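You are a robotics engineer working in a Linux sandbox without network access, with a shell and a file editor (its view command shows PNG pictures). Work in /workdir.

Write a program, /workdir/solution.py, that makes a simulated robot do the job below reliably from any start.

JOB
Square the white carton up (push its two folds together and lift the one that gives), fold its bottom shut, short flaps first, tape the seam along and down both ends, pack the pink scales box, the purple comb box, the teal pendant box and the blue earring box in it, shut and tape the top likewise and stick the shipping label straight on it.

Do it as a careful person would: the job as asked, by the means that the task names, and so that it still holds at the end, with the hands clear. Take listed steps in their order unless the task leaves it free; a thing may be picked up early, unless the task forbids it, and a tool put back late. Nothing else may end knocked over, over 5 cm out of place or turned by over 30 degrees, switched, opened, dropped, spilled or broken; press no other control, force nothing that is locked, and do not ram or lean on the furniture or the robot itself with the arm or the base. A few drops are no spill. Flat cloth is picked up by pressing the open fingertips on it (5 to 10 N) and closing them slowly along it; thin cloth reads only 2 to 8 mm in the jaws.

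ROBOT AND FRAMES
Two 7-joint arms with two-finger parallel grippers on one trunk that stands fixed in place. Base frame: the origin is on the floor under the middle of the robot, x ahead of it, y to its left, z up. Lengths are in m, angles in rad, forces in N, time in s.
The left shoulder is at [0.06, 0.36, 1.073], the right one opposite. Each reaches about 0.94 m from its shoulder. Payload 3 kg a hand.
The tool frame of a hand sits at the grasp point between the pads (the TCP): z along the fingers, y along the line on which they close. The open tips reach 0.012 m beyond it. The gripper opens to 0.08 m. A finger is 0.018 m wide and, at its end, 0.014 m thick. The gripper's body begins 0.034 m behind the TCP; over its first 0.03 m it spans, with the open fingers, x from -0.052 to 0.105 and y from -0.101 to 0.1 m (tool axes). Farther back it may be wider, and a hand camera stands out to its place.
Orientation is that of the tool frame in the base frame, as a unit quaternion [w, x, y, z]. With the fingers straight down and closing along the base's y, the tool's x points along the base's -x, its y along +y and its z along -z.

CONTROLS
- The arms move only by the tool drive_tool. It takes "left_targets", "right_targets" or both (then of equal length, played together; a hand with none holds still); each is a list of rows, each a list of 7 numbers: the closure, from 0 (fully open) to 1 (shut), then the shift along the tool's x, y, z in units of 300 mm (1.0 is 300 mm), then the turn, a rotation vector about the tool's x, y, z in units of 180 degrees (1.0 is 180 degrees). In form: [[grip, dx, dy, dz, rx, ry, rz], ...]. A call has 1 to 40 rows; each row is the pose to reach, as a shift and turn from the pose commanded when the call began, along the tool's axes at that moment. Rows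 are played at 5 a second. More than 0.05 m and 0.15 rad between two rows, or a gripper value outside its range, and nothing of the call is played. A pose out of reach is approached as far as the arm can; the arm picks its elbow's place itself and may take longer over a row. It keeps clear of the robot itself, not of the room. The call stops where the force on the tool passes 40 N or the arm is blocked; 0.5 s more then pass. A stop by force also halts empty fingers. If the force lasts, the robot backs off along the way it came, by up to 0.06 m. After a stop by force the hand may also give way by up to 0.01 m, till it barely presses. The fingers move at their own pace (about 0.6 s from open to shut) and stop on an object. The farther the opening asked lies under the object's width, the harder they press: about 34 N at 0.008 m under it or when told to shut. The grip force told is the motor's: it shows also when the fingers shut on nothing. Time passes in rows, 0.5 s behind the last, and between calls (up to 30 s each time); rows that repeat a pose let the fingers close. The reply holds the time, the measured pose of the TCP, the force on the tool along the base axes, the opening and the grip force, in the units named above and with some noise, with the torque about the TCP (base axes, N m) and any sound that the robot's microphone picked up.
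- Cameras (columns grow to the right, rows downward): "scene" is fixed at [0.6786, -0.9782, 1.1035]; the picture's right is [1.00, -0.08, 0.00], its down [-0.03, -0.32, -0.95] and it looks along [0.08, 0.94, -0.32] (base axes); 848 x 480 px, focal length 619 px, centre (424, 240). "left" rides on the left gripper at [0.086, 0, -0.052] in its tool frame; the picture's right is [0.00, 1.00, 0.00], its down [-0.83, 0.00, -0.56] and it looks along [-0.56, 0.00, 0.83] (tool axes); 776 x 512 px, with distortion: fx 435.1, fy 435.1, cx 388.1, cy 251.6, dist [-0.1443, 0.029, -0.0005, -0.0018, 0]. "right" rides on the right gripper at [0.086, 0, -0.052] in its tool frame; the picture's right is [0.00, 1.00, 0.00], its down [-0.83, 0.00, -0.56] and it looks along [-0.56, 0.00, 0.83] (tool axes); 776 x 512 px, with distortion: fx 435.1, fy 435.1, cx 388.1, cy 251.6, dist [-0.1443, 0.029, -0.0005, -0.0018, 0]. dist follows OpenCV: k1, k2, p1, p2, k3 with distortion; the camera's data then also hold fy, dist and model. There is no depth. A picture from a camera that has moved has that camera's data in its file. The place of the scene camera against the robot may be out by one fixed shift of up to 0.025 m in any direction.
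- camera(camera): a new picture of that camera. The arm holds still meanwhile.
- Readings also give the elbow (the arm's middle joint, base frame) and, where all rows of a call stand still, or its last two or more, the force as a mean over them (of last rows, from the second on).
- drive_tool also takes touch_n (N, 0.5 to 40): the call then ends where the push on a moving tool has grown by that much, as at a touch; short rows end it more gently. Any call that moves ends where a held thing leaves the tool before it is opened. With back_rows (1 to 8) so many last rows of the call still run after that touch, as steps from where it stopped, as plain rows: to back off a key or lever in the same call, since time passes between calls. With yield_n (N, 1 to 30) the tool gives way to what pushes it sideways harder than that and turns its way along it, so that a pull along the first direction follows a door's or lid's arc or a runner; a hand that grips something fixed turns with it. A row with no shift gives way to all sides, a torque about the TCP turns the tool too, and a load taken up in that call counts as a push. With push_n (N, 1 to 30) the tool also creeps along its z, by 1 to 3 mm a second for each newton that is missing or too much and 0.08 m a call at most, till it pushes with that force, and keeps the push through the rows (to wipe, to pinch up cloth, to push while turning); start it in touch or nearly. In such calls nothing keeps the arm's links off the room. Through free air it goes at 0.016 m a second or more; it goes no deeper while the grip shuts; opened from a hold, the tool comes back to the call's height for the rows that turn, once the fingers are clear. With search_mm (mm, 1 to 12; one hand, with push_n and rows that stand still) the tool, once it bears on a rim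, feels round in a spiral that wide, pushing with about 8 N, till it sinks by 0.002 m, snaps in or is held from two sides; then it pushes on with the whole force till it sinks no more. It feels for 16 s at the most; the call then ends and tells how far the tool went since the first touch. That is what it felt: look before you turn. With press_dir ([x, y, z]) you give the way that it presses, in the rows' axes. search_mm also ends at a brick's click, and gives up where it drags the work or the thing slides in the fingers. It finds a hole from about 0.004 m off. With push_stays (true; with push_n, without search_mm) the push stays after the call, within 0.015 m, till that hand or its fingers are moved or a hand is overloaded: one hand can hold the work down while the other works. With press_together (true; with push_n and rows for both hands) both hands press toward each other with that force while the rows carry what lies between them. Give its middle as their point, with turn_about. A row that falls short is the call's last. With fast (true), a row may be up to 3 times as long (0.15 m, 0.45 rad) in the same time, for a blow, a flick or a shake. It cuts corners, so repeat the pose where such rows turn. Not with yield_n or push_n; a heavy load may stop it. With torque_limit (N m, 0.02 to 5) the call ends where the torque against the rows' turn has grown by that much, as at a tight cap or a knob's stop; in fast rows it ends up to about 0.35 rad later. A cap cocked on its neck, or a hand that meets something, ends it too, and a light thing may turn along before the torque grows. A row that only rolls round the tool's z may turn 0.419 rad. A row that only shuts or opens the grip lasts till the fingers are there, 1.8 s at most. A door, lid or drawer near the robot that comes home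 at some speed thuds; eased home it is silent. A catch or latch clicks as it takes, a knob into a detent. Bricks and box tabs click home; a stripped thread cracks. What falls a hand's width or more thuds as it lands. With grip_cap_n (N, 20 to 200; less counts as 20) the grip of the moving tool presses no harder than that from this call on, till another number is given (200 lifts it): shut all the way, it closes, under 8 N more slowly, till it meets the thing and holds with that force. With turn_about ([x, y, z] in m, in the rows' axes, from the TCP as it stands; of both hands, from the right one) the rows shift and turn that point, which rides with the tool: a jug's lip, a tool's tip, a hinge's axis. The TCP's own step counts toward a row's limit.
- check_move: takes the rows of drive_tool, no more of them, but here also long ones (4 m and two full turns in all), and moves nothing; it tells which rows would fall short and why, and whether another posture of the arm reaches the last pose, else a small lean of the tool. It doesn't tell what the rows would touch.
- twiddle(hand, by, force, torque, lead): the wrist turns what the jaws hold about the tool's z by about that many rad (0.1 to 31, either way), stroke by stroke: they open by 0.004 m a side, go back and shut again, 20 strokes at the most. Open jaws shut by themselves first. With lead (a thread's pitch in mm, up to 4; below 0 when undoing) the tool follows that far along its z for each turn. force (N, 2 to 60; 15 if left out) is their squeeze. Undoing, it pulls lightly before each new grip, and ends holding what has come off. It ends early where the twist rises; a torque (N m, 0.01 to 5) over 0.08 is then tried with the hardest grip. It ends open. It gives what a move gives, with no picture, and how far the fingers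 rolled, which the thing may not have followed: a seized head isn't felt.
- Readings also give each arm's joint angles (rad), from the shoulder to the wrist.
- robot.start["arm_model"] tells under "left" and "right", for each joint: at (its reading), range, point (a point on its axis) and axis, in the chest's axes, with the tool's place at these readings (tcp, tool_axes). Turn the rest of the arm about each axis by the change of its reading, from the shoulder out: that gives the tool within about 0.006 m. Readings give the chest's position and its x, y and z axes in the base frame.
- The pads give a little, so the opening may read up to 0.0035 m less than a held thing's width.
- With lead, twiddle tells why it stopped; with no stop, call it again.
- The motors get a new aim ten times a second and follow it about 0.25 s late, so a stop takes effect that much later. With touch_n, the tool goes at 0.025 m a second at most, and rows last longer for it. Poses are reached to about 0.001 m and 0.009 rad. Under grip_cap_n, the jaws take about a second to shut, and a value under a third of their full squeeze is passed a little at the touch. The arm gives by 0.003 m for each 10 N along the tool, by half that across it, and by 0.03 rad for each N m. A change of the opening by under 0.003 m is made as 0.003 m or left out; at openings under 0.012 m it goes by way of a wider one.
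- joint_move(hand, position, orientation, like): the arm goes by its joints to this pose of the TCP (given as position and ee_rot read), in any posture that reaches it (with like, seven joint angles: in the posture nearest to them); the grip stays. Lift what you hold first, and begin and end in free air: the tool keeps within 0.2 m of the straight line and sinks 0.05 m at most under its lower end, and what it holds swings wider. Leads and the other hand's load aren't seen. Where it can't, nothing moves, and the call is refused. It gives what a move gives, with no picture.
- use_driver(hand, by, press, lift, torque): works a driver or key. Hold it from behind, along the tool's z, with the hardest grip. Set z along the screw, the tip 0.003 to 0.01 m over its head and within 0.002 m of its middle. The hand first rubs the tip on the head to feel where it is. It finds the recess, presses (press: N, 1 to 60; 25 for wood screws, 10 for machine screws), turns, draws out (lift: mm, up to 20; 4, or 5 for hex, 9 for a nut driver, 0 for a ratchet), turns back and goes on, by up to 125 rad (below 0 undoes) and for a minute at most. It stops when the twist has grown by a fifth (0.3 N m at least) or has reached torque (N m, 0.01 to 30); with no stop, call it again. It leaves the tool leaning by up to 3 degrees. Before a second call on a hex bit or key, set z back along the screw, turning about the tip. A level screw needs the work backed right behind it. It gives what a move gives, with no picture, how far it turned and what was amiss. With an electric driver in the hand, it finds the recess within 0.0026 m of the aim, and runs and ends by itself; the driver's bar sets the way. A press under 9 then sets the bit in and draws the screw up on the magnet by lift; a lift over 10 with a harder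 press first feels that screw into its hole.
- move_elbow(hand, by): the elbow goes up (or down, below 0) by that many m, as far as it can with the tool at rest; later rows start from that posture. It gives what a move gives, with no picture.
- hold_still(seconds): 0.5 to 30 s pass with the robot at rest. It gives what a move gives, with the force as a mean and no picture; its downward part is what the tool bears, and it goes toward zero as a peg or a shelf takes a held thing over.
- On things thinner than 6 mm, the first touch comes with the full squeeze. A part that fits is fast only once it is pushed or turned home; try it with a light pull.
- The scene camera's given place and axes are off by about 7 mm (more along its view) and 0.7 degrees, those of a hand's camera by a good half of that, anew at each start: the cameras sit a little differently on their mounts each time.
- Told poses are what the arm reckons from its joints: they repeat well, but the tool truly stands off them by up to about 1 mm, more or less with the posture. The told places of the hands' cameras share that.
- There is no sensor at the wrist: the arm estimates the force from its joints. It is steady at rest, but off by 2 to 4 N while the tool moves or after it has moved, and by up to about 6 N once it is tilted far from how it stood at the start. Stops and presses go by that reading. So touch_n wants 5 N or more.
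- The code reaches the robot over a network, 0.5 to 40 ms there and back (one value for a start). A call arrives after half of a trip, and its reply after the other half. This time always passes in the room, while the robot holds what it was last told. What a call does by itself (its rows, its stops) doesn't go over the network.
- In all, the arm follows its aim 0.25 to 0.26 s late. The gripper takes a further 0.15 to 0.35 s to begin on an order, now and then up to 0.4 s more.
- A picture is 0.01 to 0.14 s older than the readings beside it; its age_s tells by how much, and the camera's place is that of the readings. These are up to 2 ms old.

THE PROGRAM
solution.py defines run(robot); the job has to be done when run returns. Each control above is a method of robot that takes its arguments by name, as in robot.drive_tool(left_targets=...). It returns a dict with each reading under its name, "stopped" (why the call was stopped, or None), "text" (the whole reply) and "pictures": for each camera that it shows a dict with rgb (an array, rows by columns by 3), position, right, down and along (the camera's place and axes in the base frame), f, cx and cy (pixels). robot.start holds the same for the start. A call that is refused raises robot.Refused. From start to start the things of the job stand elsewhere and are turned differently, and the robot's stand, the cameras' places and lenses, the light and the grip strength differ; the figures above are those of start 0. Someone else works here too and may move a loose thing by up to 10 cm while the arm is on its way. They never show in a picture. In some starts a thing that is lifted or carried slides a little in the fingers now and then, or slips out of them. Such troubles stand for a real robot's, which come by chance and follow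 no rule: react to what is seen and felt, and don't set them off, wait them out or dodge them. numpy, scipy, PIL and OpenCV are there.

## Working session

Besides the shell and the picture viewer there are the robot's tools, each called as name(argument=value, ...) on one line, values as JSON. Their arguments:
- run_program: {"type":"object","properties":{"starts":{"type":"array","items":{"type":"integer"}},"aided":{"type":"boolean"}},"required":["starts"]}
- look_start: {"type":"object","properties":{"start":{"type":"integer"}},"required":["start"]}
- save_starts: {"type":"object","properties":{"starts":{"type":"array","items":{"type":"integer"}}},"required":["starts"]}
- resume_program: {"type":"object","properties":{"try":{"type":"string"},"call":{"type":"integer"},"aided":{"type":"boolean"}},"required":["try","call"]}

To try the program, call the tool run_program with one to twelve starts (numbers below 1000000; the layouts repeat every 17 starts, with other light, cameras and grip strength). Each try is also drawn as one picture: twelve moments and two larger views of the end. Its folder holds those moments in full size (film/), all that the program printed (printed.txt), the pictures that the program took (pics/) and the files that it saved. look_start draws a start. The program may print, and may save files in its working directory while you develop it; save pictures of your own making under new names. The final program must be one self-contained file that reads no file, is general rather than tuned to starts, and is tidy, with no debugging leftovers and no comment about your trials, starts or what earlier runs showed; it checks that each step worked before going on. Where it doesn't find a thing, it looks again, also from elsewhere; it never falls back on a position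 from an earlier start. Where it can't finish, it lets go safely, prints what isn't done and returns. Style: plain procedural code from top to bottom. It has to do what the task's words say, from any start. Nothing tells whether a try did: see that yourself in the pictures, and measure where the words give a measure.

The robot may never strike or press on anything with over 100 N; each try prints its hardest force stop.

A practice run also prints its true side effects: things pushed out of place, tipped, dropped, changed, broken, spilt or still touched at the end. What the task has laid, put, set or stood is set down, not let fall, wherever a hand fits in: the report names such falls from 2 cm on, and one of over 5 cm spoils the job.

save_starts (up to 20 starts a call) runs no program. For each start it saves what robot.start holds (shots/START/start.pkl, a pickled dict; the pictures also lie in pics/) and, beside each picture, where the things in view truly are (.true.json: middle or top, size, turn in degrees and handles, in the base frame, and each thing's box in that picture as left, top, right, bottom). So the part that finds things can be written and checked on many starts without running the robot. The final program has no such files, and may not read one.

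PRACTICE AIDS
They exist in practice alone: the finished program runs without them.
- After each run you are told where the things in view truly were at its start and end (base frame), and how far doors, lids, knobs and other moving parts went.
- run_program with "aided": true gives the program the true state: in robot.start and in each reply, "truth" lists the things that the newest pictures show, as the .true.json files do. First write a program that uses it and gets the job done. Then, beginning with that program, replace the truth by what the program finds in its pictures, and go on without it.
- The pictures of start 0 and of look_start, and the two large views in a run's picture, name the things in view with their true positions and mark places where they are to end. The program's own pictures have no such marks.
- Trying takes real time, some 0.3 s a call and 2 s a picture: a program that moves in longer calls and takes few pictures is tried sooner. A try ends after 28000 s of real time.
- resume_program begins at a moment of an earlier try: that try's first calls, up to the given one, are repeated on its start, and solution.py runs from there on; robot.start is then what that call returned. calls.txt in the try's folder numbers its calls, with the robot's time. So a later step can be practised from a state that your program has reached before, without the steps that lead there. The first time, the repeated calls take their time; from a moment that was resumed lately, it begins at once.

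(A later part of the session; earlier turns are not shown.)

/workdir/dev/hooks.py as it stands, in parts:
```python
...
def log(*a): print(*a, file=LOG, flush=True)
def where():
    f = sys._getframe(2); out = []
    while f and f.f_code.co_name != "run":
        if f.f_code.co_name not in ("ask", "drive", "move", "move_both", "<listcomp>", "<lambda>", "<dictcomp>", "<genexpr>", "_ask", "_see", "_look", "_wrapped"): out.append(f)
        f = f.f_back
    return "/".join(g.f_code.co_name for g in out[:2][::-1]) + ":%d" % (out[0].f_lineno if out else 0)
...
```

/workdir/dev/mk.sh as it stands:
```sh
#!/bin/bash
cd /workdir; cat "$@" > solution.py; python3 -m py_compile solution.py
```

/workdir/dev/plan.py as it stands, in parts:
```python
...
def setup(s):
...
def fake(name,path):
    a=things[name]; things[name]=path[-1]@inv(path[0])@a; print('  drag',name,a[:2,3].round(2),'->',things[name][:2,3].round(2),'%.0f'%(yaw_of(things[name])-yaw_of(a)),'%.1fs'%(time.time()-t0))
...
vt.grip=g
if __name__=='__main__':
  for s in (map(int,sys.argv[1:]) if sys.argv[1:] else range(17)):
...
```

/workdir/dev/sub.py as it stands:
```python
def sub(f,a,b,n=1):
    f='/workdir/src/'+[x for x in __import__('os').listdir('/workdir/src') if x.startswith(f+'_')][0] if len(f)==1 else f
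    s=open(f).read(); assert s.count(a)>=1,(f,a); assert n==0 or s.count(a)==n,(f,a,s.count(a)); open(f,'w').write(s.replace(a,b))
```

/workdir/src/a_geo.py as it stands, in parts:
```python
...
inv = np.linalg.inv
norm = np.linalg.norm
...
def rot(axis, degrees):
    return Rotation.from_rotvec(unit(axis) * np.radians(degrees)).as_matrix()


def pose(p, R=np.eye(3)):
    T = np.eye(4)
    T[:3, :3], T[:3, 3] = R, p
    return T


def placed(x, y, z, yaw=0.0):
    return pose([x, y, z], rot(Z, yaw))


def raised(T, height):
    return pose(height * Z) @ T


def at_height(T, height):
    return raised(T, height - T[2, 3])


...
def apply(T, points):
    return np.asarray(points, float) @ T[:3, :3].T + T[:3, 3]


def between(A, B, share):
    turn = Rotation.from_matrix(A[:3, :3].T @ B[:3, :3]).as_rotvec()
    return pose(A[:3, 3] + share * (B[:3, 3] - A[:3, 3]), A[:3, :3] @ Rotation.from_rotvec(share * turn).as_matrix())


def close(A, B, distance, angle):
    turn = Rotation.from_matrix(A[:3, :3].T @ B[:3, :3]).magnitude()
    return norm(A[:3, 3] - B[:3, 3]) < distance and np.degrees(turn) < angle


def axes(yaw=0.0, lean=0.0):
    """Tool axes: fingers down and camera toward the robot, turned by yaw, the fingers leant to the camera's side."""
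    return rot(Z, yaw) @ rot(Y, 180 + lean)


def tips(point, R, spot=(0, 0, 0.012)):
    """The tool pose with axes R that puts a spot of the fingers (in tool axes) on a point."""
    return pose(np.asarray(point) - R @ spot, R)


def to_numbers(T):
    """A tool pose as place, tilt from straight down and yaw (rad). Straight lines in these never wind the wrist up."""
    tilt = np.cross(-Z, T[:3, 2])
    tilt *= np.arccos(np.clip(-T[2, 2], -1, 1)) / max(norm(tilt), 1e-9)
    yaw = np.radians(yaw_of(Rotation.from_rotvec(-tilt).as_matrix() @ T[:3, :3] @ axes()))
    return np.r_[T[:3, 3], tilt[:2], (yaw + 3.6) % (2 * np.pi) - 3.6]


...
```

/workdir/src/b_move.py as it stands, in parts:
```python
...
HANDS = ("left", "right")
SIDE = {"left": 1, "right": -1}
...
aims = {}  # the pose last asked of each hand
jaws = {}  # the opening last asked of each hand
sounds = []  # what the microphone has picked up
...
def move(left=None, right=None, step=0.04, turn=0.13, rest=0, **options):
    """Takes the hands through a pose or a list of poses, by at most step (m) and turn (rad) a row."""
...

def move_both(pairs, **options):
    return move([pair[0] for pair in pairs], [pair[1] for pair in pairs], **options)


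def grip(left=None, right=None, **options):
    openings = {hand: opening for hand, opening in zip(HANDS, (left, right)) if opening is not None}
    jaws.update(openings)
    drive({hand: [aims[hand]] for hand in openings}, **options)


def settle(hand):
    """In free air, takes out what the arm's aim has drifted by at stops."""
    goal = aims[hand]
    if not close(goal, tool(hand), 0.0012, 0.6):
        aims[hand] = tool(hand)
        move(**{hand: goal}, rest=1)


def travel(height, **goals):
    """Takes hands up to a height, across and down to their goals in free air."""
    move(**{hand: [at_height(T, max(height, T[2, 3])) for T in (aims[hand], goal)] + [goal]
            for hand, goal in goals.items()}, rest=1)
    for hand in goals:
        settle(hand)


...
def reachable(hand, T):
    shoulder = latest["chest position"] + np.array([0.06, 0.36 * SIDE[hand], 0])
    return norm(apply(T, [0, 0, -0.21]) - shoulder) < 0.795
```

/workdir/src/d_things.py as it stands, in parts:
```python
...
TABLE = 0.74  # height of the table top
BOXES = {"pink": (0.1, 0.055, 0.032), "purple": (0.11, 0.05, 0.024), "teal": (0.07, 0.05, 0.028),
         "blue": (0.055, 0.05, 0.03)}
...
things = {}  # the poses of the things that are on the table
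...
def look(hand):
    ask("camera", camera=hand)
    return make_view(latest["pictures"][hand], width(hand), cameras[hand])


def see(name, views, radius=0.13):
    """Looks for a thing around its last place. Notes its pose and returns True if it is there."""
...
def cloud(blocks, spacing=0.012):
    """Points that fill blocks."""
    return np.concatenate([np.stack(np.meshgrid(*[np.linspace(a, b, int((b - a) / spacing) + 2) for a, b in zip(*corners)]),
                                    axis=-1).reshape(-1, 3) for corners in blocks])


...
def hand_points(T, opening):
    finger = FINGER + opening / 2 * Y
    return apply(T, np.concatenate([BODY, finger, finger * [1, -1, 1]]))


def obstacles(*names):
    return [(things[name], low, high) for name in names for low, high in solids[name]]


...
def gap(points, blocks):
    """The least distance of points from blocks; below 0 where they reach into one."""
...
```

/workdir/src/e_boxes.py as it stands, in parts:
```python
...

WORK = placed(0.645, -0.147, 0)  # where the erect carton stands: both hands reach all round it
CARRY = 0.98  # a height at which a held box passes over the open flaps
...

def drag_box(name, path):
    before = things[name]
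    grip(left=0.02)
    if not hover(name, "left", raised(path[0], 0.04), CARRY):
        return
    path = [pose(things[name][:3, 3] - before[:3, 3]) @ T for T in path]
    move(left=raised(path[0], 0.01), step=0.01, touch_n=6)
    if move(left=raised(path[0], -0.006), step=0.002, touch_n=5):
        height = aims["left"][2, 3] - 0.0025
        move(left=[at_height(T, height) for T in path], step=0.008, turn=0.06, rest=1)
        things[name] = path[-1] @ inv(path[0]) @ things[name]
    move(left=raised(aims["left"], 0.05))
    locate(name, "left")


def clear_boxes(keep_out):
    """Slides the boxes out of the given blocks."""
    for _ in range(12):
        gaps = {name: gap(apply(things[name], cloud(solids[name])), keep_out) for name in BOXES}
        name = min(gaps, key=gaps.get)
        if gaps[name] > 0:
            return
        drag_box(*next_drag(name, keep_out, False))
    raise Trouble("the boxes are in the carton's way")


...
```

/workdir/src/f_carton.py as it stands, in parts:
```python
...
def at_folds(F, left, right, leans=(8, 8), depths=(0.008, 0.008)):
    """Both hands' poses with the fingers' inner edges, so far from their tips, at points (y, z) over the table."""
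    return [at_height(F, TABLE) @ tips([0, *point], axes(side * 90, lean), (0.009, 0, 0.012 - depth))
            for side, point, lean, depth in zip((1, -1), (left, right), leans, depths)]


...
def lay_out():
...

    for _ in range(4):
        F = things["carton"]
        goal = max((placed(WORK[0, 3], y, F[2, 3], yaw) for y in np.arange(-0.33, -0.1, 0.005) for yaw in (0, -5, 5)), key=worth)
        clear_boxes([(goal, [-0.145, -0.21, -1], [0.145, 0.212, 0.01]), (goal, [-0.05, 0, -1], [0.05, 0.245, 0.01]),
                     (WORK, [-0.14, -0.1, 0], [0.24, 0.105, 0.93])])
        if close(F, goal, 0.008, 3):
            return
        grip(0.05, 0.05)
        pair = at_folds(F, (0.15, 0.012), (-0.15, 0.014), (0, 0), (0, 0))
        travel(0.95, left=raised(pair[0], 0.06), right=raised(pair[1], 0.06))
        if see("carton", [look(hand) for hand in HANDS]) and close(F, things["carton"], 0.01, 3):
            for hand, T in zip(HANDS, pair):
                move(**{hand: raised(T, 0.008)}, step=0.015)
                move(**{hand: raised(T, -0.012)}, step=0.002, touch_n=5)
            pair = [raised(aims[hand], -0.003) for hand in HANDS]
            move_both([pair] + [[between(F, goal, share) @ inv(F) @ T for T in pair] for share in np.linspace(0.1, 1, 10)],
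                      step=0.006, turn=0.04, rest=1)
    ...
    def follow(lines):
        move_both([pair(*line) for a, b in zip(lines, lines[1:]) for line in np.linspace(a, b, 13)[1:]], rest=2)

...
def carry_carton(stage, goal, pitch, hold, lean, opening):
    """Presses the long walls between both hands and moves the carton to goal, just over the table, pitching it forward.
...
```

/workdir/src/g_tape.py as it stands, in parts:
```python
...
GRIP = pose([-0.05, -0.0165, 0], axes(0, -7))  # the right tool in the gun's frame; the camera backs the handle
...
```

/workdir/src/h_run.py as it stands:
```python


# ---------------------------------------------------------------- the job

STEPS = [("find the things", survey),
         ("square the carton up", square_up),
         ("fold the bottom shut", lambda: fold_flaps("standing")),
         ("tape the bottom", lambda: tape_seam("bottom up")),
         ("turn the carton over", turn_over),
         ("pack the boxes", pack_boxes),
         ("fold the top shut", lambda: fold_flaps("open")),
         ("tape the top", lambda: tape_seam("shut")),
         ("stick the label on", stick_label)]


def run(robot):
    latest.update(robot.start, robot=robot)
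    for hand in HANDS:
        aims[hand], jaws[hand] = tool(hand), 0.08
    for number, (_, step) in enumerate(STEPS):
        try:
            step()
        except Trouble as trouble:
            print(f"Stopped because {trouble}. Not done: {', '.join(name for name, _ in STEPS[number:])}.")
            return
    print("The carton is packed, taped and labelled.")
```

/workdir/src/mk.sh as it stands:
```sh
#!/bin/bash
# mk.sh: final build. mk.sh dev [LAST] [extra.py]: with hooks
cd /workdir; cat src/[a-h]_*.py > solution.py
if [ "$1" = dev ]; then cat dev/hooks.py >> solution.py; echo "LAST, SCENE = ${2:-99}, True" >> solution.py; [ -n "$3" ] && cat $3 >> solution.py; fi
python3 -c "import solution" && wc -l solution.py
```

```bash
cd /workdir && cat > dev/tr.sh <<'E'
#!/bin/bash
# tr.sh RUN [n]: lines before TROUBLE of each start of a run
cd /workdir; for d in runs/$1_*; do echo "== $d"; grep -v "pic v\|^     =" $d/log.txt | grep -B${2:-3} -E "^TROUBLE|^DONE" | cut -c1-${W:-260}; grep -a -A30 Traceback $d/printed.txt | tail -5; done
E
chmod +x dev/tr.sh; dev/tr.sh 054
```

```text
== runs/054_start0
   see pink True 0.75 [0.6952 0.0333] -87.6 err [-1  1  0] 0 0.2s
17 t28 lay_out/grip:168 l[676, 35, 979] F[1, -2, 1] w50 r[620, -260, 1080] F[0, 0, -2] w50
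18 t31 lay_out/travel:181 l[714, -105, 956] F[0, -1, 0] w50 r[698, -429, 970] F[0, 0, -2] w50 left hand out of reach, approached as far as the arm can: row 12 (row 12: the arm is stretched; short by 0.011 m and 0.087 rad)
TROUBLE the arm stopped: a pose is out of reach [('square_up', 772), ('lay_out', 709), ('travel', 181), ('move', 158), ('drive', 144)]
== runs/054_start13
   see carton True 0.51 [ 0.723  -0.2479] -0.1  0.5s
21 t38 square_up/lay_out:712 l[721, -90, 772] F[0, 1, 0] w50
22 t39 square_up/lay_out:713 l[721, -90, 768] F[1, 1, 0] w50 left hand out of reach, approached as far as the arm can: row 3 (row 3: joint 7 at its end (1 is at the shoulder); short by 0.003 m and 0.0 
TROUBLE the arm stopped: a pose is out of reach [('square_up', 772), ('lay_out', 713), ('move', 158), ('drive', 144)]
== runs/054_start15
   see pink True 1.00 [0.6242 0.1174] 94.5 err [ 0 -2  0] -1 0.2s
38 t73 lay_out/grip:168 l[604, 118, 979] F[1, 1, 0] w50 r[620, -260, 1080] F[1, 0, -1] w50
39 t77 lay_out/travel:181 l[726, -85, 950] F[0, 1, 0] w50 r[771, -406, 949] F[-1, 1, 0] w50 left hand out of reach, approached as far as the arm can: row 15 (row 15: joint 7 at its end (1 is at the shoulder); short by 0.008 m and 0.
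TROUBLE the arm stopped: a pose is out of reach [('square_up', 772), ('lay_out', 709), ('travel', 181), ('move', 158), ('drive', 144)]
== runs/054_start2
#### STEP 1 square the carton up at call 6 t4 real 22
8 t13 lay_out/grip:168 l[620, 120, 1080] F[0, 1, 1] w50 r[620, -260, 1080] F[-1, 0, 0] w50
9 t17 lay_out/travel:181 l[716, -99, 964] F[1, 0, 1] w50 r[651, -423, 959] F[-2, 3, 1] w50 left hand out of reach, approached as far as the arm can: row 14 (row 14: the arm is stretched; short by 0.011 m and 0.052 rad)
TROUBLE the arm stopped: a pose is out of reach [('square_up', 772), ('lay_out', 709), ('travel', 181), ('move', 158), ('drive', 144)]
== runs/054_start5
457 t1023 locate/travel:181 l[740, 139, 980] F[-1, -1, 1] w40
   see label True 0.81 [0.8756 0.1401] -22.0 err [ 0 -2  0] 0 0.4s
459 t1025 hover/travel:181 l[832, 143, 940] F[0, -1, -1] w40 left hand out of reach, approached as far as the arm can: row 5 (row 5: the arm is stretched; short by 0.035 m and 0.087 rad)
TROUBLE the arm stopped: a pose is out of reach [('stick_label', 1058), ('peel_label', 1037), ('hover', 573), ('travel', 181), ('move', 158), ('drive', 144)]
== runs/054_start8
#### STEP 1 square the carton up at call 6 t4 real 22
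8 t13 lay_out/grip:168 l[620, 120, 1080] F[0, -1, 0] w50 r[620, -260, 1080] F[-1, 0, -1] w50
9 t16 lay_out/travel:181 l[717, -100, 955] F[-1, -1, 0] w50 r[696, -427, 950] F[0, 1, -1] w50 left hand out of reach, approached as far as the arm can: row 14 (row 14: joint 7 at its end (1 is at the shoulder); short by 0.012 m and 0.
TROUBLE the arm stopped: a pose is out of reach [('square_up', 772), ('lay_out', 709), ('travel', 181), ('move', 158), ('drive', 144)]
```

```bash
cd /workdir && PYTHONPATH=dev python3 - <<'E'
from sub import sub
sub('f','''        pair = at_folds(F, (0.15, 0.012), (-0.15, 0.014), (0, 0), (0, 0))
        travel(0.95, left=raised(pair[0], 0.06), right=raised(pair[1], 0.06))
        if see("carton", [look(hand) for hand in HANDS]) and close(F, things["carton"], 0.01, 3):
            for hand, T in zip(HANDS, pair):
                move(**{hand: raised(T, 0.008)}, step=0.015)
                move(**{hand: raised(T, -0.012)}, step=0.002, touch_n=5)
            pair = [raised(aims[hand], -0.003) for hand in HANDS]
            move_both([pair] + [[between(F, goal, share) @ inv(F) @ T for T in pair] for share in np.linspace(0.1, 1, 10)],
                      step=0.006, turn=0.04, rest=1)
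            things["carton"] = goal
        move(*(at_height(aims[hand], 1.02) for hand in HANDS), rest=1)
''','''        pair = [F @ tips([-0.025, side * 0.16, 0.006], axes(0, -15), (0.009, 0, 0.012)) for side in (1, -1)]
        travel(0.92, left=raised(pair[0], 0.07), right=raised(pair[1], 0.07))
        for hand, T in zip(HANDS, pair):
            move(**{hand: raised(T, 0.008)}, step=0.006, touch_n=8)
            move(**{hand: raised(aims[hand], -0.02)}, step=0.002, touch_n=5)
        pair = [raised(aims[hand], -0.003) for hand in HANDS]
        move_both([pair] + [[between(F, goal, share) @ inv(F) @ T for T in pair] for share in np.linspace(0.1, 1, 10)],
                  step=0.006, turn=0.04, rest=1)
        things["carton"] = goal
        travel(0, **{hand: pose([0.6, goal[1, 3] + side * 0.19, 1], axes()) for hand, side in SIDE.items()})
''')
sub('f','''        travel(0, **{hand: pose([0.6,''','''        travel(1, **{hand: pose([0.6,''')
sub('g','things["label"] @ pose([-0.01, 0, 0.09], axes())','things["label"] @ pose([-0.05, 0, 0.09], axes(0, -25))')
sub('e','''        return -170 < np.degrees(to_numbers(T)[5]) < 70 and reachable("left", T) and gap(hand_points(T, 0.02), blocks) > 0.008''','''        points = hand_points(T, 0.02)
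        return (-170 < np.degrees(to_numbers(T)[5]) < 70 and reachable("left", T)
                and min(gap(points, blocks), points[:, 2].min() - TABLE) > 0.008)''')
sub('e','((0, 0), (-20, 0), (20, 0), (-40, 0), (0, -15), (0, 15), (-30, -15), (-30, 15))','((0, 0), (-15, 0), (20, 0), (-30, 0), (0, -15), (0, 15), (-25, -15), (-25, 15))')
E
cat > dev/fake.py <<'E'
# kinematic dry run of the whole program: python3 fake.py [layouts]
from plan import *
import importlib, kin
exec(open('/workdir/src/h_run.py').read(), vt.__dict__)
src=open('/workdir/src/e_boxes.py').read(); exec(src[src.index('def drag_box'):src.index('def clear_boxes')], vt.__dict__)
src=open('/workdir/src/b_move.py').read(); exec(src[src.index('def grip'):src.index('def settle')], vt.__dict__)
Q={}; BAD={}; cnt=[0]
def site():
    f=sys._getframe(2); out=[]
    while f and len(out)<2:
        if f.f_code.co_name not in ('drive','move','move_both','travel','grip','<lambda>','<module>','settle'): out.append('%s:%d'%(f.f_code.co_name,f.f_lineno))
        f=f.f_back
    return '/'.join(out[::-1])
def fdrive(paths,**o):
    s=site(); n=max(map(len,paths.values()))
    for k in list(range(0,n,3))+[n-1]:
        W={}
        for h,p in paths.items():
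            T=p[min(k,len(p)-1)]; Q[h],e=kin.ik(h,T,Q[h],20,0.15); lo,hi=kin.M[h]['rng'].T
            m=np.minimum(Q[h]-lo,hi-Q[h]); r=norm(apply(T,[0,0,-.21])-[.06,.36*SIDE[h],1.073])
            if e>.002 or r>.797 or m.min()<.06:
                b=BAD.setdefault((s,h),[0,0,9,0,None]); b[0]=max(b[0],e); b[1]=max(b[1],r); b[4]=T[:3,3].round(2)
                if m.min()<b[2]: b[2:4]=m.min(),m.argmin()+1
        d=norm(kin.fk('left',Q['left'])[1][5]-kin.fk('right',Q['right'])[1][5])
        if d<.26: b=BAD.setdefault((s,'both'),[0,9,9,0,None]); b[1]=min(b[1],d)
    for h,p in paths.items(): aims[h]=p[-1]
    sounds.extend(['rip','snap'])
    return o.get('touch_n')==5
def fforce(h):
    cnt[0]+=1; f=sys._getframe(1)
    if f.f_code.co_name=='squeeze': return Y*SIDE[h]*9
    if f.f_code.co_name=='bear': return -5*np.insert(np.array(f.f_locals['toward'],float),1,0)+f.f_locals['free']
    return np.zeros(3)
vt.drive=fdrive; vt.force=fforce; vt.ask=lambda *a,**k:None; vt.look=lambda h:None; vt.see=lambda *a,**k:True; vt.tool=lambda h:aims[h]
vt.width=lambda h:.052 if h=='left' else .022; vt.sample=lambda v,l,p:np.ones(len(p))
if __name__=='__main__':
  for s in (map(int,sys.argv[1:]) if sys.argv[1:] else range(17)):
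    setup(s); BAD.clear()
    for h,y in (('left',.12),('right',-.26)):
        aims[h]=pose([.62,y,1.08],axes()); jaws[h]=.08; Q[h]=kin.follow(h,[aims[h]],verbose=False)[0][0]
    try:
        for n,st in vt.STEPS[1:]: st()
    except Trouble as e: print('TROUBLE',e)
    print('layout',s)
    for k,b in BAD.items(): print('   ',*k,'err %.3f r %.3f margin %.2f j%d'%tuple(b[:4]),b[4])
E
cd dev; time (timeout 550 python3 fake.py 5 > /tmp/a & timeout 550 python3 fake.py 11 >/tmp/b; wait); cat /tmp/a /tmp/b
```

```text
layout 5
    fold_flaps:203/fold_short_flaps:173 both err 0.000 r 0.255 margin 9.00 j0 None
    pack_boxes:172/stow_box:144 left err 0.000 r 0.799 margin 0.44 j2 [ 0.64 -0.18  0.96]
    pack_boxes:172/stow_box:145 left err 0.000 r 0.798 margin 0.43 j2 [ 0.64 -0.18  0.96]
    pack_boxes:172/stow_box:152 left err 0.000 r 0.798 margin 0.19 j2 [ 0.64 -0.18  0.77]
    pack_boxes:172/stow_box:153 left err 0.000 r 0.798 margin 0.19 j2 [ 0.64 -0.18  0.77]
    pack_boxes:172/stow_box:154 left err 0.000 r 0.799 margin 0.43 j2 [ 0.64 -0.18  0.96]
    pack_boxes:176/in_carton:160 left err 0.000 r 0.799 margin 0.43 j2 [ 0.64 -0.18  0.96]
layout 11
    fold_flaps:203/fold_short_flaps:173 both err 0.000 r 0.255 margin 9.00 j0 None
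    pack_boxes:172/stow_box:144 left err 0.000 r 0.799 margin 0.47 j2 [ 0.64 -0.18  0.96]
    pack_boxes:172/stow_box:145 left err 0.000 r 0.798 margin 0.46 j2 [ 0.64 -0.18  0.96]
    pack_boxes:172/stow_box:152 left err 0.000 r 0.798 margin 0.19 j2 [ 0.64 -0.18  0.77]
    pack_boxes:172/stow_box:153 left err 0.000 r 0.798 margin 0.19 j2 [ 0.64 -0.18  0.77]
    pack_boxes:172/stow_box:154 left err 0.000 r 0.799 margin 0.43 j2 [ 0.64 -0.18  0.96]
    pack_boxes:176/in_carton:160 left err 0.000 r 0.799 margin 0.43 j2 [ 0.64 -0.18  0.96]
real	0m4.286s
user	0m7.005s
sys	0m0.096s
```

```bash
cd /workdir && PYTHONPATH=dev python3 - <<'E'
from sub import sub
sub('e','placed(0.645, -0.147, 0)','placed(0.645, -0.138, 0)')
s=open('dev/fake.py').read()
s=s.replace("""            if e>.002 or""","""            P=hand_points(T,jaws[h] if jaws[h] else .05); P=np.r_[P,apply(T,cloud([([-.06,-.06,-.27],[.06,.06,-.16])],.04))]
            for nm in things:
                if nm=='carton' and not any(w in s for w in ('take_gun','hover','locate:','peel','park','put_gun','pick_box','drag_box')): continue
                if nm=='gun' and h=='right' and any(w in s for w in ('gun','tape','roll')): continue
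                if nm=='label' and 'label' in s and h=='left' and 'hover' not in s: continue
                if nm in BOXES and any(w in s for w in ('_box','in_carton')): continue
                g=gap(P,obstacles(nm))
                if g<.006: HIT[s,h,nm]=min(g,HIT.get((s,h,nm),9))
            if P[:,2].min()<TABLE+.001: HIT[s,h,'table']=P[:,2].min()-TABLE
            if e>.002 or""").replace("BAD={};","BAD={}; HIT={};").replace("BAD.clear()","BAD.clear(); HIT.clear()").replace("d<.26","d<.25")
s+="    for k,g in HIT.items(): print('    HIT',*k,'%.3f'%g)\n"
open('dev/fake.py','w').write(s)
E
cd dev; time (timeout 550 python3 fake.py 0 1 2 3 4 5 6 7 8 > /tmp/a & timeout 550 python3 fake.py 9 10 11 12 13 14 15 16 >/tmp/b; wait); cat /tmp/a /tmp/b
```

```text
layout 0
    take_gun:16/hover:78 right err 0.000 r 0.800 margin 0.49 j2 [ 0.86 -0.57  0.89]
    take_gun:18/hover:78 right err 0.000 r 0.800 margin 0.50 j2 [ 0.86 -0.57  0.89]
    HIT square_up:96/lay_out:37 left table 0.001
    HIT square_up:96/lay_out:37 right table 0.001
    HIT square_up:96/lay_out:39 left table -0.002
    HIT square_up:96/lay_out:39 right table -0.002
    HIT square_up:101 left table -0.000
    HIT square_up:101 right table -0.000
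    HIT square_up:104 left table -0.000
    HIT square_up:104 right table -0.000
    HIT open_tube:82/follow:76 left table -0.003
    HIT pick_box:119/drag_box:10 left carton 0.004
layout 1
    HIT square_up:96/lay_out:37 left table 0.001
    HIT square_up:96/lay_out:37 right table 0.001
    HIT square_up:96/lay_out:39 left table -0.002
    HIT square_up:96/lay_out:39 right table -0.002
    HIT square_up:101 left table -0.000
    HIT square_up:101 right table -0.000
    HIT square_up:104 left table -0.000
    HIT square_up:104 right table -0.000
    HIT open_tube:82/follow:76 left table -0.003
layout 2
    HIT square_up:96/lay_out:37 left table 0.001
    HIT square_up:96/lay_out:37 right table 0.001
    HIT square_up:96/lay_out:39 left table -0.002
    HIT square_up:96/lay_out:39 right table -0.002
    HIT square_up:101 left table -0.000
    HIT square_up:101 right table -0.000
    HIT square_up:104 left table -0.000
    HIT square_up:104 right table -0.000
    HIT open_tube:82/follow:76 left table -0.003
    HIT turn_over:156/carry_carton:137 left label 0.004
    HIT turn_over:156/carry_carton:138 left label 0.004
    HIT turn_over:158/carry_carton:136 left label 0.002
    HIT turn_over:158/carry_carton:137 left label 0.001
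    HIT turn_over:158/carry_carton:138 left label -0.000
layout 3
    HIT square_up:96/lay_out:39 left table -0.002
    HIT square_up:96/lay_out:39 right table -0.002
    HIT square_up:96/lay_out:37 left table 0.001
    HIT square_up:96/lay_out:37 right table 0.001
    HIT square_up:101 left table -0.000
    HIT square_up:101 right table -0.000
    HIT square_up:104 left table -0.000
    HIT square_up:104 right table -0.000
    HIT open_tube:82/follow:76 left table -0.003
layout 4
    HIT square_up:96/lay_out:37 left table 0.001
    HIT square_up:96/lay_out:37 right table 0.001
    HIT square_up:96/lay_out:39 left table -0.002
    HIT square_up:96/lay_out:39 right table -0.002
    HIT square_up:101 left table -0.000
    HIT square_up:101 right table -0.000
    HIT square_up:104 left table -0.000
    HIT square_up:104 right table -0.000
    HIT open_tube:82/follow:76 left table -0.003
layout 5
    HIT square_up:96/lay_out:37 left table 0.001
    HIT square_up:96/lay_out:37 right table 0.001
    HIT square_up:96/lay_out:39 left table -0.002
    HIT square_up:96/lay_out:39 right table -0.002
    HIT square_up:101 left table -0.000
    HIT square_up:101 right table -0.000
    HIT square_up:104 left table -0.000
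    HIT square_up:104 right table -0.000
    HIT open_tube:82/follow:76 left table -0.003
layout 6
    HIT square_up:96/lay_out:37 left table 0.001
    HIT square_up:96/lay_out:36 right gun 0.005
    HIT square_up:96/lay_out:37 right gun -0.015
    HIT square_up:96/lay_out:37 right table 0.001
    HIT square_up:96/lay_out:39 left table -0.002
    HIT square_up:96/lay_out:39 right gun -0.015
    HIT square_up:96/lay_out:39 right table -0.002
    HIT square_up:101 left table -0.000
    HIT square_up:101 right table -0.000
    HIT square_up:104 left table -0.000
    HIT square_up:104 right table -0.000
    HIT open_tube:82/follow:76 left table -0.003
layout 7
    HIT square_up:96/lay_out:39 left table -0.002
    HIT square_up:96/lay_out:39 right table -0.002
    HIT square_up:101 left table -0.000
    HIT square_up:101 right table -0.000
    HIT square_up:104 left table -0.000
    HIT square_up:104 right table -0.000
    HIT open_tube:82/follow:76 left table -0.003
layout 8
    HIT square_up:96/lay_out:36 left label -0.003
    HIT square_up:96/lay_out:37 left label -0.007
    HIT square_up:96/lay_out:39 left label -0.007
    HIT square_up:96/lay_out:39 left table -0.002
    HIT square_up:96/lay_out:39 right table -0.002
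    HIT square_up:101 left table -0.000
    HIT square_up:101 right table -0.000
    HIT square_up:104 left table -0.000
    HIT square_up:104 right table -0.000
    HIT open_tube:82/follow:76 left table -0.003
    HIT turn_over:156/carry_carton:136 left label -0.000
    HIT turn_over:156/carry_carton:137 left label -0.003
    HIT turn_over:156/carry_carton:138 left label -0.003
    HIT turn_over:158/carry_carton:129 left label 0.003
    HIT turn_over:158/carry_carton:131 left label 0.003
    HIT turn_over:158/carry_carton:136 left label -0.005
    HIT turn_over:158/carry_carton:137 left label -0.008
    HIT turn_over:158/carry_carton:138 left label -0.008
layout 9
    HIT square_up:96/lay_out:37 left table 0.001
    HIT square_up:96/lay_out:37 right table 0.001
    HIT square_up:96/lay_out:39 left table -0.002
    HIT square_up:96/lay_out:39 right table -0.002
    HIT square_up:101 left table -0.000
    HIT square_up:101 right table -0.000
    HIT square_up:104 left table -0.000
    HIT square_up:104 right table -0.000
    HIT open_tube:82/follow:76 left table -0.003
    HIT turn_over:156/carry_carton:136 left label 0.002
    HIT turn_over:156/carry_carton:137 left label 0.005
    HIT turn_over:156/carry_carton:138 left label 0.005
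layout 10
    HIT square_up:96/lay_out:37 left table 0.001
    HIT square_up:96/lay_out:37 right gun -0.002
    HIT square_up:96/lay_out:37 right table 0.001
    HIT square_up:96/lay_out:39 left table -0.002
    HIT square_up:96/lay_out:39 right gun -0.003
    HIT square_up:96/lay_out:39 right table -0.002
    HIT square_up:101 left table -0.000
    HIT square_up:101 right table -0.000
    HIT square_up:104 left table -0.000
    HIT square_up:104 right table -0.000
    HIT open_tube:82/follow:76 left table -0.003
    HIT turn_over:158/carry_carton:137 left label 0.006
    HIT turn_over:158/carry_carton:138 left label 0.006
layout 11
    HIT square_up:96/lay_out:37 left table 0.001
    HIT square_up:96/lay_out:36 right gun 0.005
    HIT square_up:96/lay_out:37 right gun -0.012
    HIT square_up:96/lay_out:37 right table 0.001
    HIT square_up:96/lay_out:39 left table -0.002
    HIT square_up:96/lay_out:39 right gun -0.015
    HIT square_up:96/lay_out:39 right table -0.002
    HIT square_up:101 left table -0.000
    HIT square_up:101 right table -0.000
    HIT square_up:104 left table -0.000
    HIT square_up:104 right table -0.000
    HIT open_tube:82/follow:76 left table -0.003
layout 12
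    HIT square_up:96/lay_out:37 left table 0.001
    HIT square_up:96/lay_out:37 right table 0.001
    HIT square_up:96/lay_out:39 left table -0.002
    HIT square_up:96/lay_out:39 right table -0.002
    HIT square_up:101 left table -0.000
    HIT square_up:101 right table -0.000
    HIT square_up:104 left table -0.000
    HIT square_up:104 right table -0.000
    HIT open_tube:82/follow:76 left table -0.003
    HIT pick_box:119/drag_box:12 left label 0.004
layout 13
    HIT square_up:96/lay_out:37 left table 0.001
    HIT square_up:96/lay_out:37 right table 0.001
    HIT square_up:96/lay_out:39 left table -0.002
    HIT square_up:96/lay_out:39 right table -0.002
    HIT square_up:101 left table -0.000
    HIT square_up:101 right table -0.000
    HIT square_up:104 left table -0.000
    HIT square_up:104 right table -0.000
    HIT open_tube:82/follow:76 left table -0.003
    HIT turn_over:158/carry_carton:137 left label 0.006
    HIT turn_over:158/carry_carton:138 left label 0.006
layout 14
    HIT square_up:96/lay_out:37 left table 0.001
    HIT square_up:96/lay_out:37 right table 0.001
    HIT square_up:96/lay_out:39 left table -0.002
    HIT square_up:96/lay_out:39 right table -0.002
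    HIT square_up:101 left table -0.000
    HIT square_up:101 right table -0.000
    HIT square_up:104 left table -0.000
    HIT square_up:104 right table -0.000
    HIT open_tube:82/follow:76 left table -0.003
    HIT turn_over:158/carry_carton:137 left label 0.006
    HIT turn_over:158/carry_carton:138 left label 0.006
    HIT pick_box:119/drag_box:8 left carton 0.004
    HIT pick_box:119/drag_box:10 left carton 0.003
layout 15
    HIT square_up:96/lay_out:37 left table 0.001
    HIT square_up:96/lay_out:37 right gun -0.004
    HIT square_up:96/lay_out:37 right table 0.001
    HIT square_up:96/lay_out:39 left table -0.002
    HIT square_up:96/lay_out:39 right gun -0.005
    HIT square_up:96/lay_out:39 right table -0.002
    HIT square_up:101 left table -0.000
    HIT square_up:101 right table -0.000
    HIT square_up:104 left table -0.000
    HIT square_up:104 right table -0.000
    HIT open_tube:82/follow:76 left table -0.003
layout 16
    HIT square_up:96/lay_out:37 left table 0.001
    HIT square_up:96/lay_out:37 right gun -0.007
    HIT square_up:96/lay_out:37 right table 0.001
    HIT square_up:96/lay_out:39 left table -0.002
    HIT square_up:96/lay_out:39 right gun -0.008
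    HIT square_up:96/lay_out:39 right table -0.002
    HIT square_up:101 left table -0.000
    HIT square_up:101 right table -0.000
    HIT square_up:104 left table -0.000
    HIT square_up:104 right table -0.000
    HIT open_tube:82/follow:76 left table -0.003
real	0m54.997s
user	1m48.524s
sys	0m0.096s
```

```bash
cd /workdir && PYTHONPATH=dev python3 - <<'E'
from sub import sub
sub('f','''        grip(0.05, 0.05)
        pair = [F @ tips([-0.025, side * 0.16, 0.006], axes(0, -15), (0.009, 0, 0.012)) for side in (1, -1)]''','''        grip(0.004, 0.004)
        pair = [F @ tips([-0.02, side * 0.145, 0.011], rot(Y, -12) @ axes(side * 60)) for side in (1, -1)]''')
s=open('dev/fake.py').read()
s=s.replace("if g<.006: HIT[s,h,nm]=min(g,HIT.get((s,h,nm),9))","if g<.006 and g<HIT.get((s,h,nm),[9])[0]: p=min(P,key=lambda p:gap(p[None],obstacles(nm))); HIT[s,h,nm]=(g,apply(inv(T),p).round(3),p.round(3))")
s=s.replace("if P[:,2].min()<TABLE+.001: HIT[s,h,'table']=P[:,2].min()-TABLE","if P[:,2].min()<TABLE-.004: HIT[s,h,'table']=(P[:,2].min()-TABLE,)")
s=s.replace("'%.3f'%g)","'%.3f'%g[0],*g[1:])")
open('dev/fake.py','w').write(s)
E
cd dev; time (timeout 550 python3 fake.py 0 1 2 3 4 5 6 7 8 > /tmp/a & timeout 550 python3 fake.py 9 10 11 12 13 14 15 16 >/tmp/b; wait); cat /tmp/a /tmp/b
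```

```text
layout 0
    take_gun:16/hover:78 right err 0.000 r 0.800 margin 0.49 j2 [ 0.86 -0.57  0.89]
    take_gun:18/hover:78 right err 0.000 r 0.800 margin 0.49 j2 [ 0.86 -0.57  0.89]
    HIT pick_box:119/drag_box:10 left carton 0.004 [-0.06 -0.06 -0.16] [ 0.547 -0.049  0.932]
layout 1
layout 2
    HIT turn_over:156/carry_carton:137 left label 0.004 [-0.045 -0.045 -0.11 ] [0.765 0.071 0.82 ]
    HIT turn_over:156/carry_carton:138 left label 0.004 [-0.045 -0.045 -0.11 ] [0.765 0.089 0.82 ]
    HIT turn_over:158/carry_carton:136 left label 0.002 [-0.025 -0.102 -0.068] [0.767 0.034 0.819]
    HIT turn_over:158/carry_carton:137 left label 0.001 [-0.025 -0.102 -0.078] [0.767 0.045 0.818]
    HIT turn_over:158/carry_carton:138 left label -0.000 [-0.025 -0.102 -0.068] [0.767 0.057 0.816]
layout 3
layout 4
layout 5
layout 6
    square_up:96/lay_out:34 left err 0.000 r 0.751 margin 0.05 j7 [ 0.68 -0.11  0.87]
    square_up:96/lay_out:37 both err 0.000 r 0.247 margin 9.00 j0 None
    square_up:96/lay_out:39 both err 0.000 r 0.245 margin 9.00 j0 None
layout 7
layout 8
    HIT turn_over:156/carry_carton:136 left label -0.000 [-0.052 -0.02  -0.098] [0.74  0.059 0.817]
    HIT turn_over:156/carry_carton:137 left label -0.003 [-0.052 -0.02  -0.098] [0.74  0.059 0.814]
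    HIT turn_over:156/carry_carton:138 left label -0.003 [-0.052 -0.02  -0.098] [0.74  0.064 0.814]
    HIT turn_over:158/carry_carton:129 left label 0.003 [-0.025  0.068 -0.036] [0.685 0.012 0.816]
    HIT turn_over:158/carry_carton:131 left label 0.003 [-0.025  0.068 -0.036] [0.685 0.011 0.816]
    HIT turn_over:158/carry_carton:136 left label -0.005 [-0.025 -0.102 -0.036] [0.767 0.003 0.812]
    HIT turn_over:158/carry_carton:137 left label -0.008 [-0.025 -0.102 -0.036] [0.767 0.003 0.809]
    HIT turn_over:158/carry_carton:138 left label -0.008 [-0.025 -0.102 -0.036] [0.767 0.008 0.809]
layout 9
    HIT turn_over:156/carry_carton:136 left label 0.002 [-0.06  -0.06  -0.233] [0.78  0.194 0.809]
    HIT turn_over:156/carry_carton:137 left label 0.005 [-0.06  -0.06  -0.233] [0.78  0.194 0.806]
    HIT turn_over:156/carry_carton:138 left label 0.005 [-0.06  -0.06  -0.233] [0.78  0.199 0.806]
layout 10
    HIT turn_over:158/carry_carton:137 left label 0.006 [-0.025 -0.102 -0.068] [0.767 0.034 0.816]
    HIT turn_over:158/carry_carton:138 left label 0.006 [-0.025 -0.102 -0.068] [0.767 0.039 0.816]
layout 11
layout 12
    HIT pick_box:119/drag_box:12 left label 0.004 [-0.009  0.01   0.012] [0.797 0.084 0.821]
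layout 13
    HIT turn_over:158/carry_carton:137 left label 0.006 [-0.025 -0.102 -0.068] [0.767 0.034 0.816]
    HIT turn_over:158/carry_carton:138 left label 0.006 [-0.025 -0.102 -0.068] [0.767 0.039 0.816]
layout 14
    HIT turn_over:158/carry_carton:137 left label 0.006 [-0.025 -0.102 -0.068] [0.767 0.034 0.816]
    HIT turn_over:158/carry_carton:138 left label 0.006 [-0.025 -0.102 -0.068] [0.767 0.039 0.816]
    HIT pick_box:119/drag_box:8 left carton 0.004 [-0.06 -0.06 -0.16] [ 0.611 -0.046  0.93 ]
    HIT pick_box:119/drag_box:10 left carton 0.003 [-0.06 -0.06 -0.16] [ 0.611 -0.046  0.928]
layout 15
layout 16
    square_up:96/lay_out:34 left err 0.000 r 0.726 margin 0.05 j7 [ 0.67 -0.08  0.92]
real	0m55.640s
user	1m49.897s
sys	0m0.090s
```

```bash
cd /workdir && PYTHONPATH=dev python3 - <<'E'
from sub import sub
sub('f','''        pair = [F @ tips([-0.02, side * 0.145, 0.011], rot(Y, -12) @ axes(side * 60)) for side in (1, -1)]''','''        pair = [tips(apply(F, [-0.02, side * 0.155, 0.011]), rot(Y, -12) @ axes(side * 58)) for side in (1, -1)]''')
sub('f','carry_carton(stage, WORK, 0, (0, 0.035), 77, 0.07)','carry_carton(stage, WORK, 0, (0, 0.044), 77, 0.07)')
sub('f','90, (0.02, 0), 90, 0.03)','90, (0.02, 0.015), 90, 0.03)')
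sub('f','(0.02, 0.037), 77','(0.015, 0.044), 77')
sub('g','pose(0.05 * X) @ GRIP, 0.12)','pose(0.035 * X) @ GRIP, 0.12)')
E
cd dev; time (timeout 550 python3 fake.py 0 1 2 3 4 5 6 7 8 > /tmp/a & timeout 550 python3 fake.py 9 10 11 12 13 14 15 16 >/tmp/b; wait); cat /tmp/a /tmp/b; cd ..; src/mk.sh dev
```

```text
layout 0
    HIT turn_over:158/carry_carton:128 left pink 0.005 [-0.025  0.102 -0.078] [0.669 0.083 0.777]
    HIT turn_over:158/carry_carton:129 left pink 0.005 [-0.025  0.102 -0.078] [0.669 0.075 0.777]
    HIT turn_over:158/carry_carton:131 left pink 0.005 [-0.025  0.102 -0.078] [0.669 0.052 0.777]
    HIT pick_box:119/drag_box:10 left carton 0.004 [-0.06 -0.06 -0.16] [ 0.547 -0.049  0.932]
layout 1
layout 2
layout 3
layout 4
layout 5
    HIT turn_over:158/carry_carton:128 left pink 0.005 [ 0.005  0.102 -0.11 ] [0.632 0.107 0.777]
    HIT turn_over:158/carry_carton:129 left pink 0.005 [ 0.005  0.102 -0.11 ] [0.632 0.1   0.777]
    HIT turn_over:158/carry_carton:131 left pink 0.005 [ 0.005  0.102 -0.11 ] [0.632 0.076 0.777]
layout 6
layout 7
    HIT turn_over:158/carry_carton:128 left pink 0.005 [-0.025  0.102 -0.11 ] [0.662 0.114 0.777]
    HIT turn_over:158/carry_carton:129 left pink 0.005 [-0.025  0.102 -0.11 ] [0.662 0.106 0.777]
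layout 8
    HIT turn_over:158/carry_carton:128 left pink 0.005 [-0.025  0.102 -0.11 ] [0.662 0.114 0.777]
    HIT turn_over:158/carry_carton:129 left pink 0.005 [-0.025  0.102 -0.11 ] [0.662 0.106 0.777]
    HIT turn_over:158/carry_carton:136 left label -0.001 [-0.045 -0.045 -0.11 ] [0.705 0.08  0.816]
    HIT turn_over:158/carry_carton:137 left label -0.002 [-0.045 -0.045 -0.11 ] [0.705 0.08  0.813]
    HIT turn_over:158/carry_carton:138 left label -0.002 [-0.045 -0.045 -0.11 ] [0.705 0.085 0.813]
layout 9
    HIT turn_over:156/carry_carton:137 left label 0.004 [-0.06  -0.06  -0.233] [0.78  0.194 0.82 ]
    HIT turn_over:156/carry_carton:138 left label 0.004 [-0.06  -0.06  -0.233] [0.78  0.199 0.82 ]
layout 10
    HIT turn_over:158/carry_carton:128 left pink 0.005 [-0.005  0.102 -0.11 ] [0.642 0.109 0.777]
    HIT turn_over:158/carry_carton:129 left pink 0.005 [-0.005  0.102 -0.11 ] [0.642 0.102 0.777]
    HIT turn_over:158/carry_carton:131 left pink 0.005 [-0.015  0.102 -0.11 ] [0.652 0.08  0.777]
layout 11
    HIT turn_over:158/carry_carton:128 left pink 0.005 [-0.005  0.102 -0.047] [0.656 0.047 0.777]
    HIT turn_over:158/carry_carton:129 left pink 0.005 [-0.005  0.102 -0.057] [0.654 0.05  0.777]
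    HIT turn_over:158/carry_carton:131 left pink 0.005 [-0.005  0.102 -0.078] [0.649 0.047 0.777]
layout 12
    HIT turn_over:158/carry_carton:128 left pink 0.005 [ 0.015  0.102 -0.078] [0.63  0.074 0.777]
    HIT turn_over:158/carry_carton:129 left pink 0.005 [ 0.005  0.102 -0.078] [0.64  0.069 0.777]
    HIT turn_over:158/carry_carton:131 left pink 0.005 [ 0.005  0.102 -0.11 ] [0.632 0.076 0.777]
    HIT pick_box:119/drag_box:12 left label 0.004 [-0.009  0.01   0.012] [0.797 0.084 0.821]
layout 13
    HIT turn_over:158/carry_carton:128 left pink 0.005 [-0.005  0.102 -0.078] [0.649 0.078 0.777]
    HIT turn_over:158/carry_carton:129 left pink 0.005 [-0.015  0.102 -0.078] [0.659 0.073 0.777]
    HIT turn_over:158/carry_carton:131 left pink 0.005 [-0.015  0.102 -0.099] [0.654 0.07  0.777]
layout 14
    HIT pick_box:119/drag_box:8 left carton 0.004 [-0.06 -0.06 -0.16] [ 0.611 -0.046  0.93 ]
    HIT pick_box:119/drag_box:10 left carton 0.003 [-0.06 -0.06 -0.16] [ 0.611 -0.046  0.928]
layout 15
    HIT turn_over:158/carry_carton:128 left pink 0.005 [-0.025  0.102 -0.11 ] [0.662 0.114 0.777]
    HIT turn_over:158/carry_carton:129 left pink 0.005 [-0.025  0.102 -0.11 ] [0.662 0.106 0.777]
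    HIT turn_over:158/carry_carton:131 left pink 0.005 [-0.015  0.102 -0.11 ] [0.652 0.08  0.777]
layout 16
    HIT turn_over:158/carry_carton:128 left pink 0.005 [-0.025  0.102 -0.11 ] [0.662 0.114 0.777]
1185 solution.py
real	0m54.006s
user	1m47.187s
sys	0m0.109s
```

```bash
cd /workdir && PYTHONPATH=dev python3 - <<'E'
from sub import sub
sub('f','(0.015, 0.044), 77','(0.022, 0.044), 77')
E
src/mk.sh dev
```

```text
1185 solution.py
```

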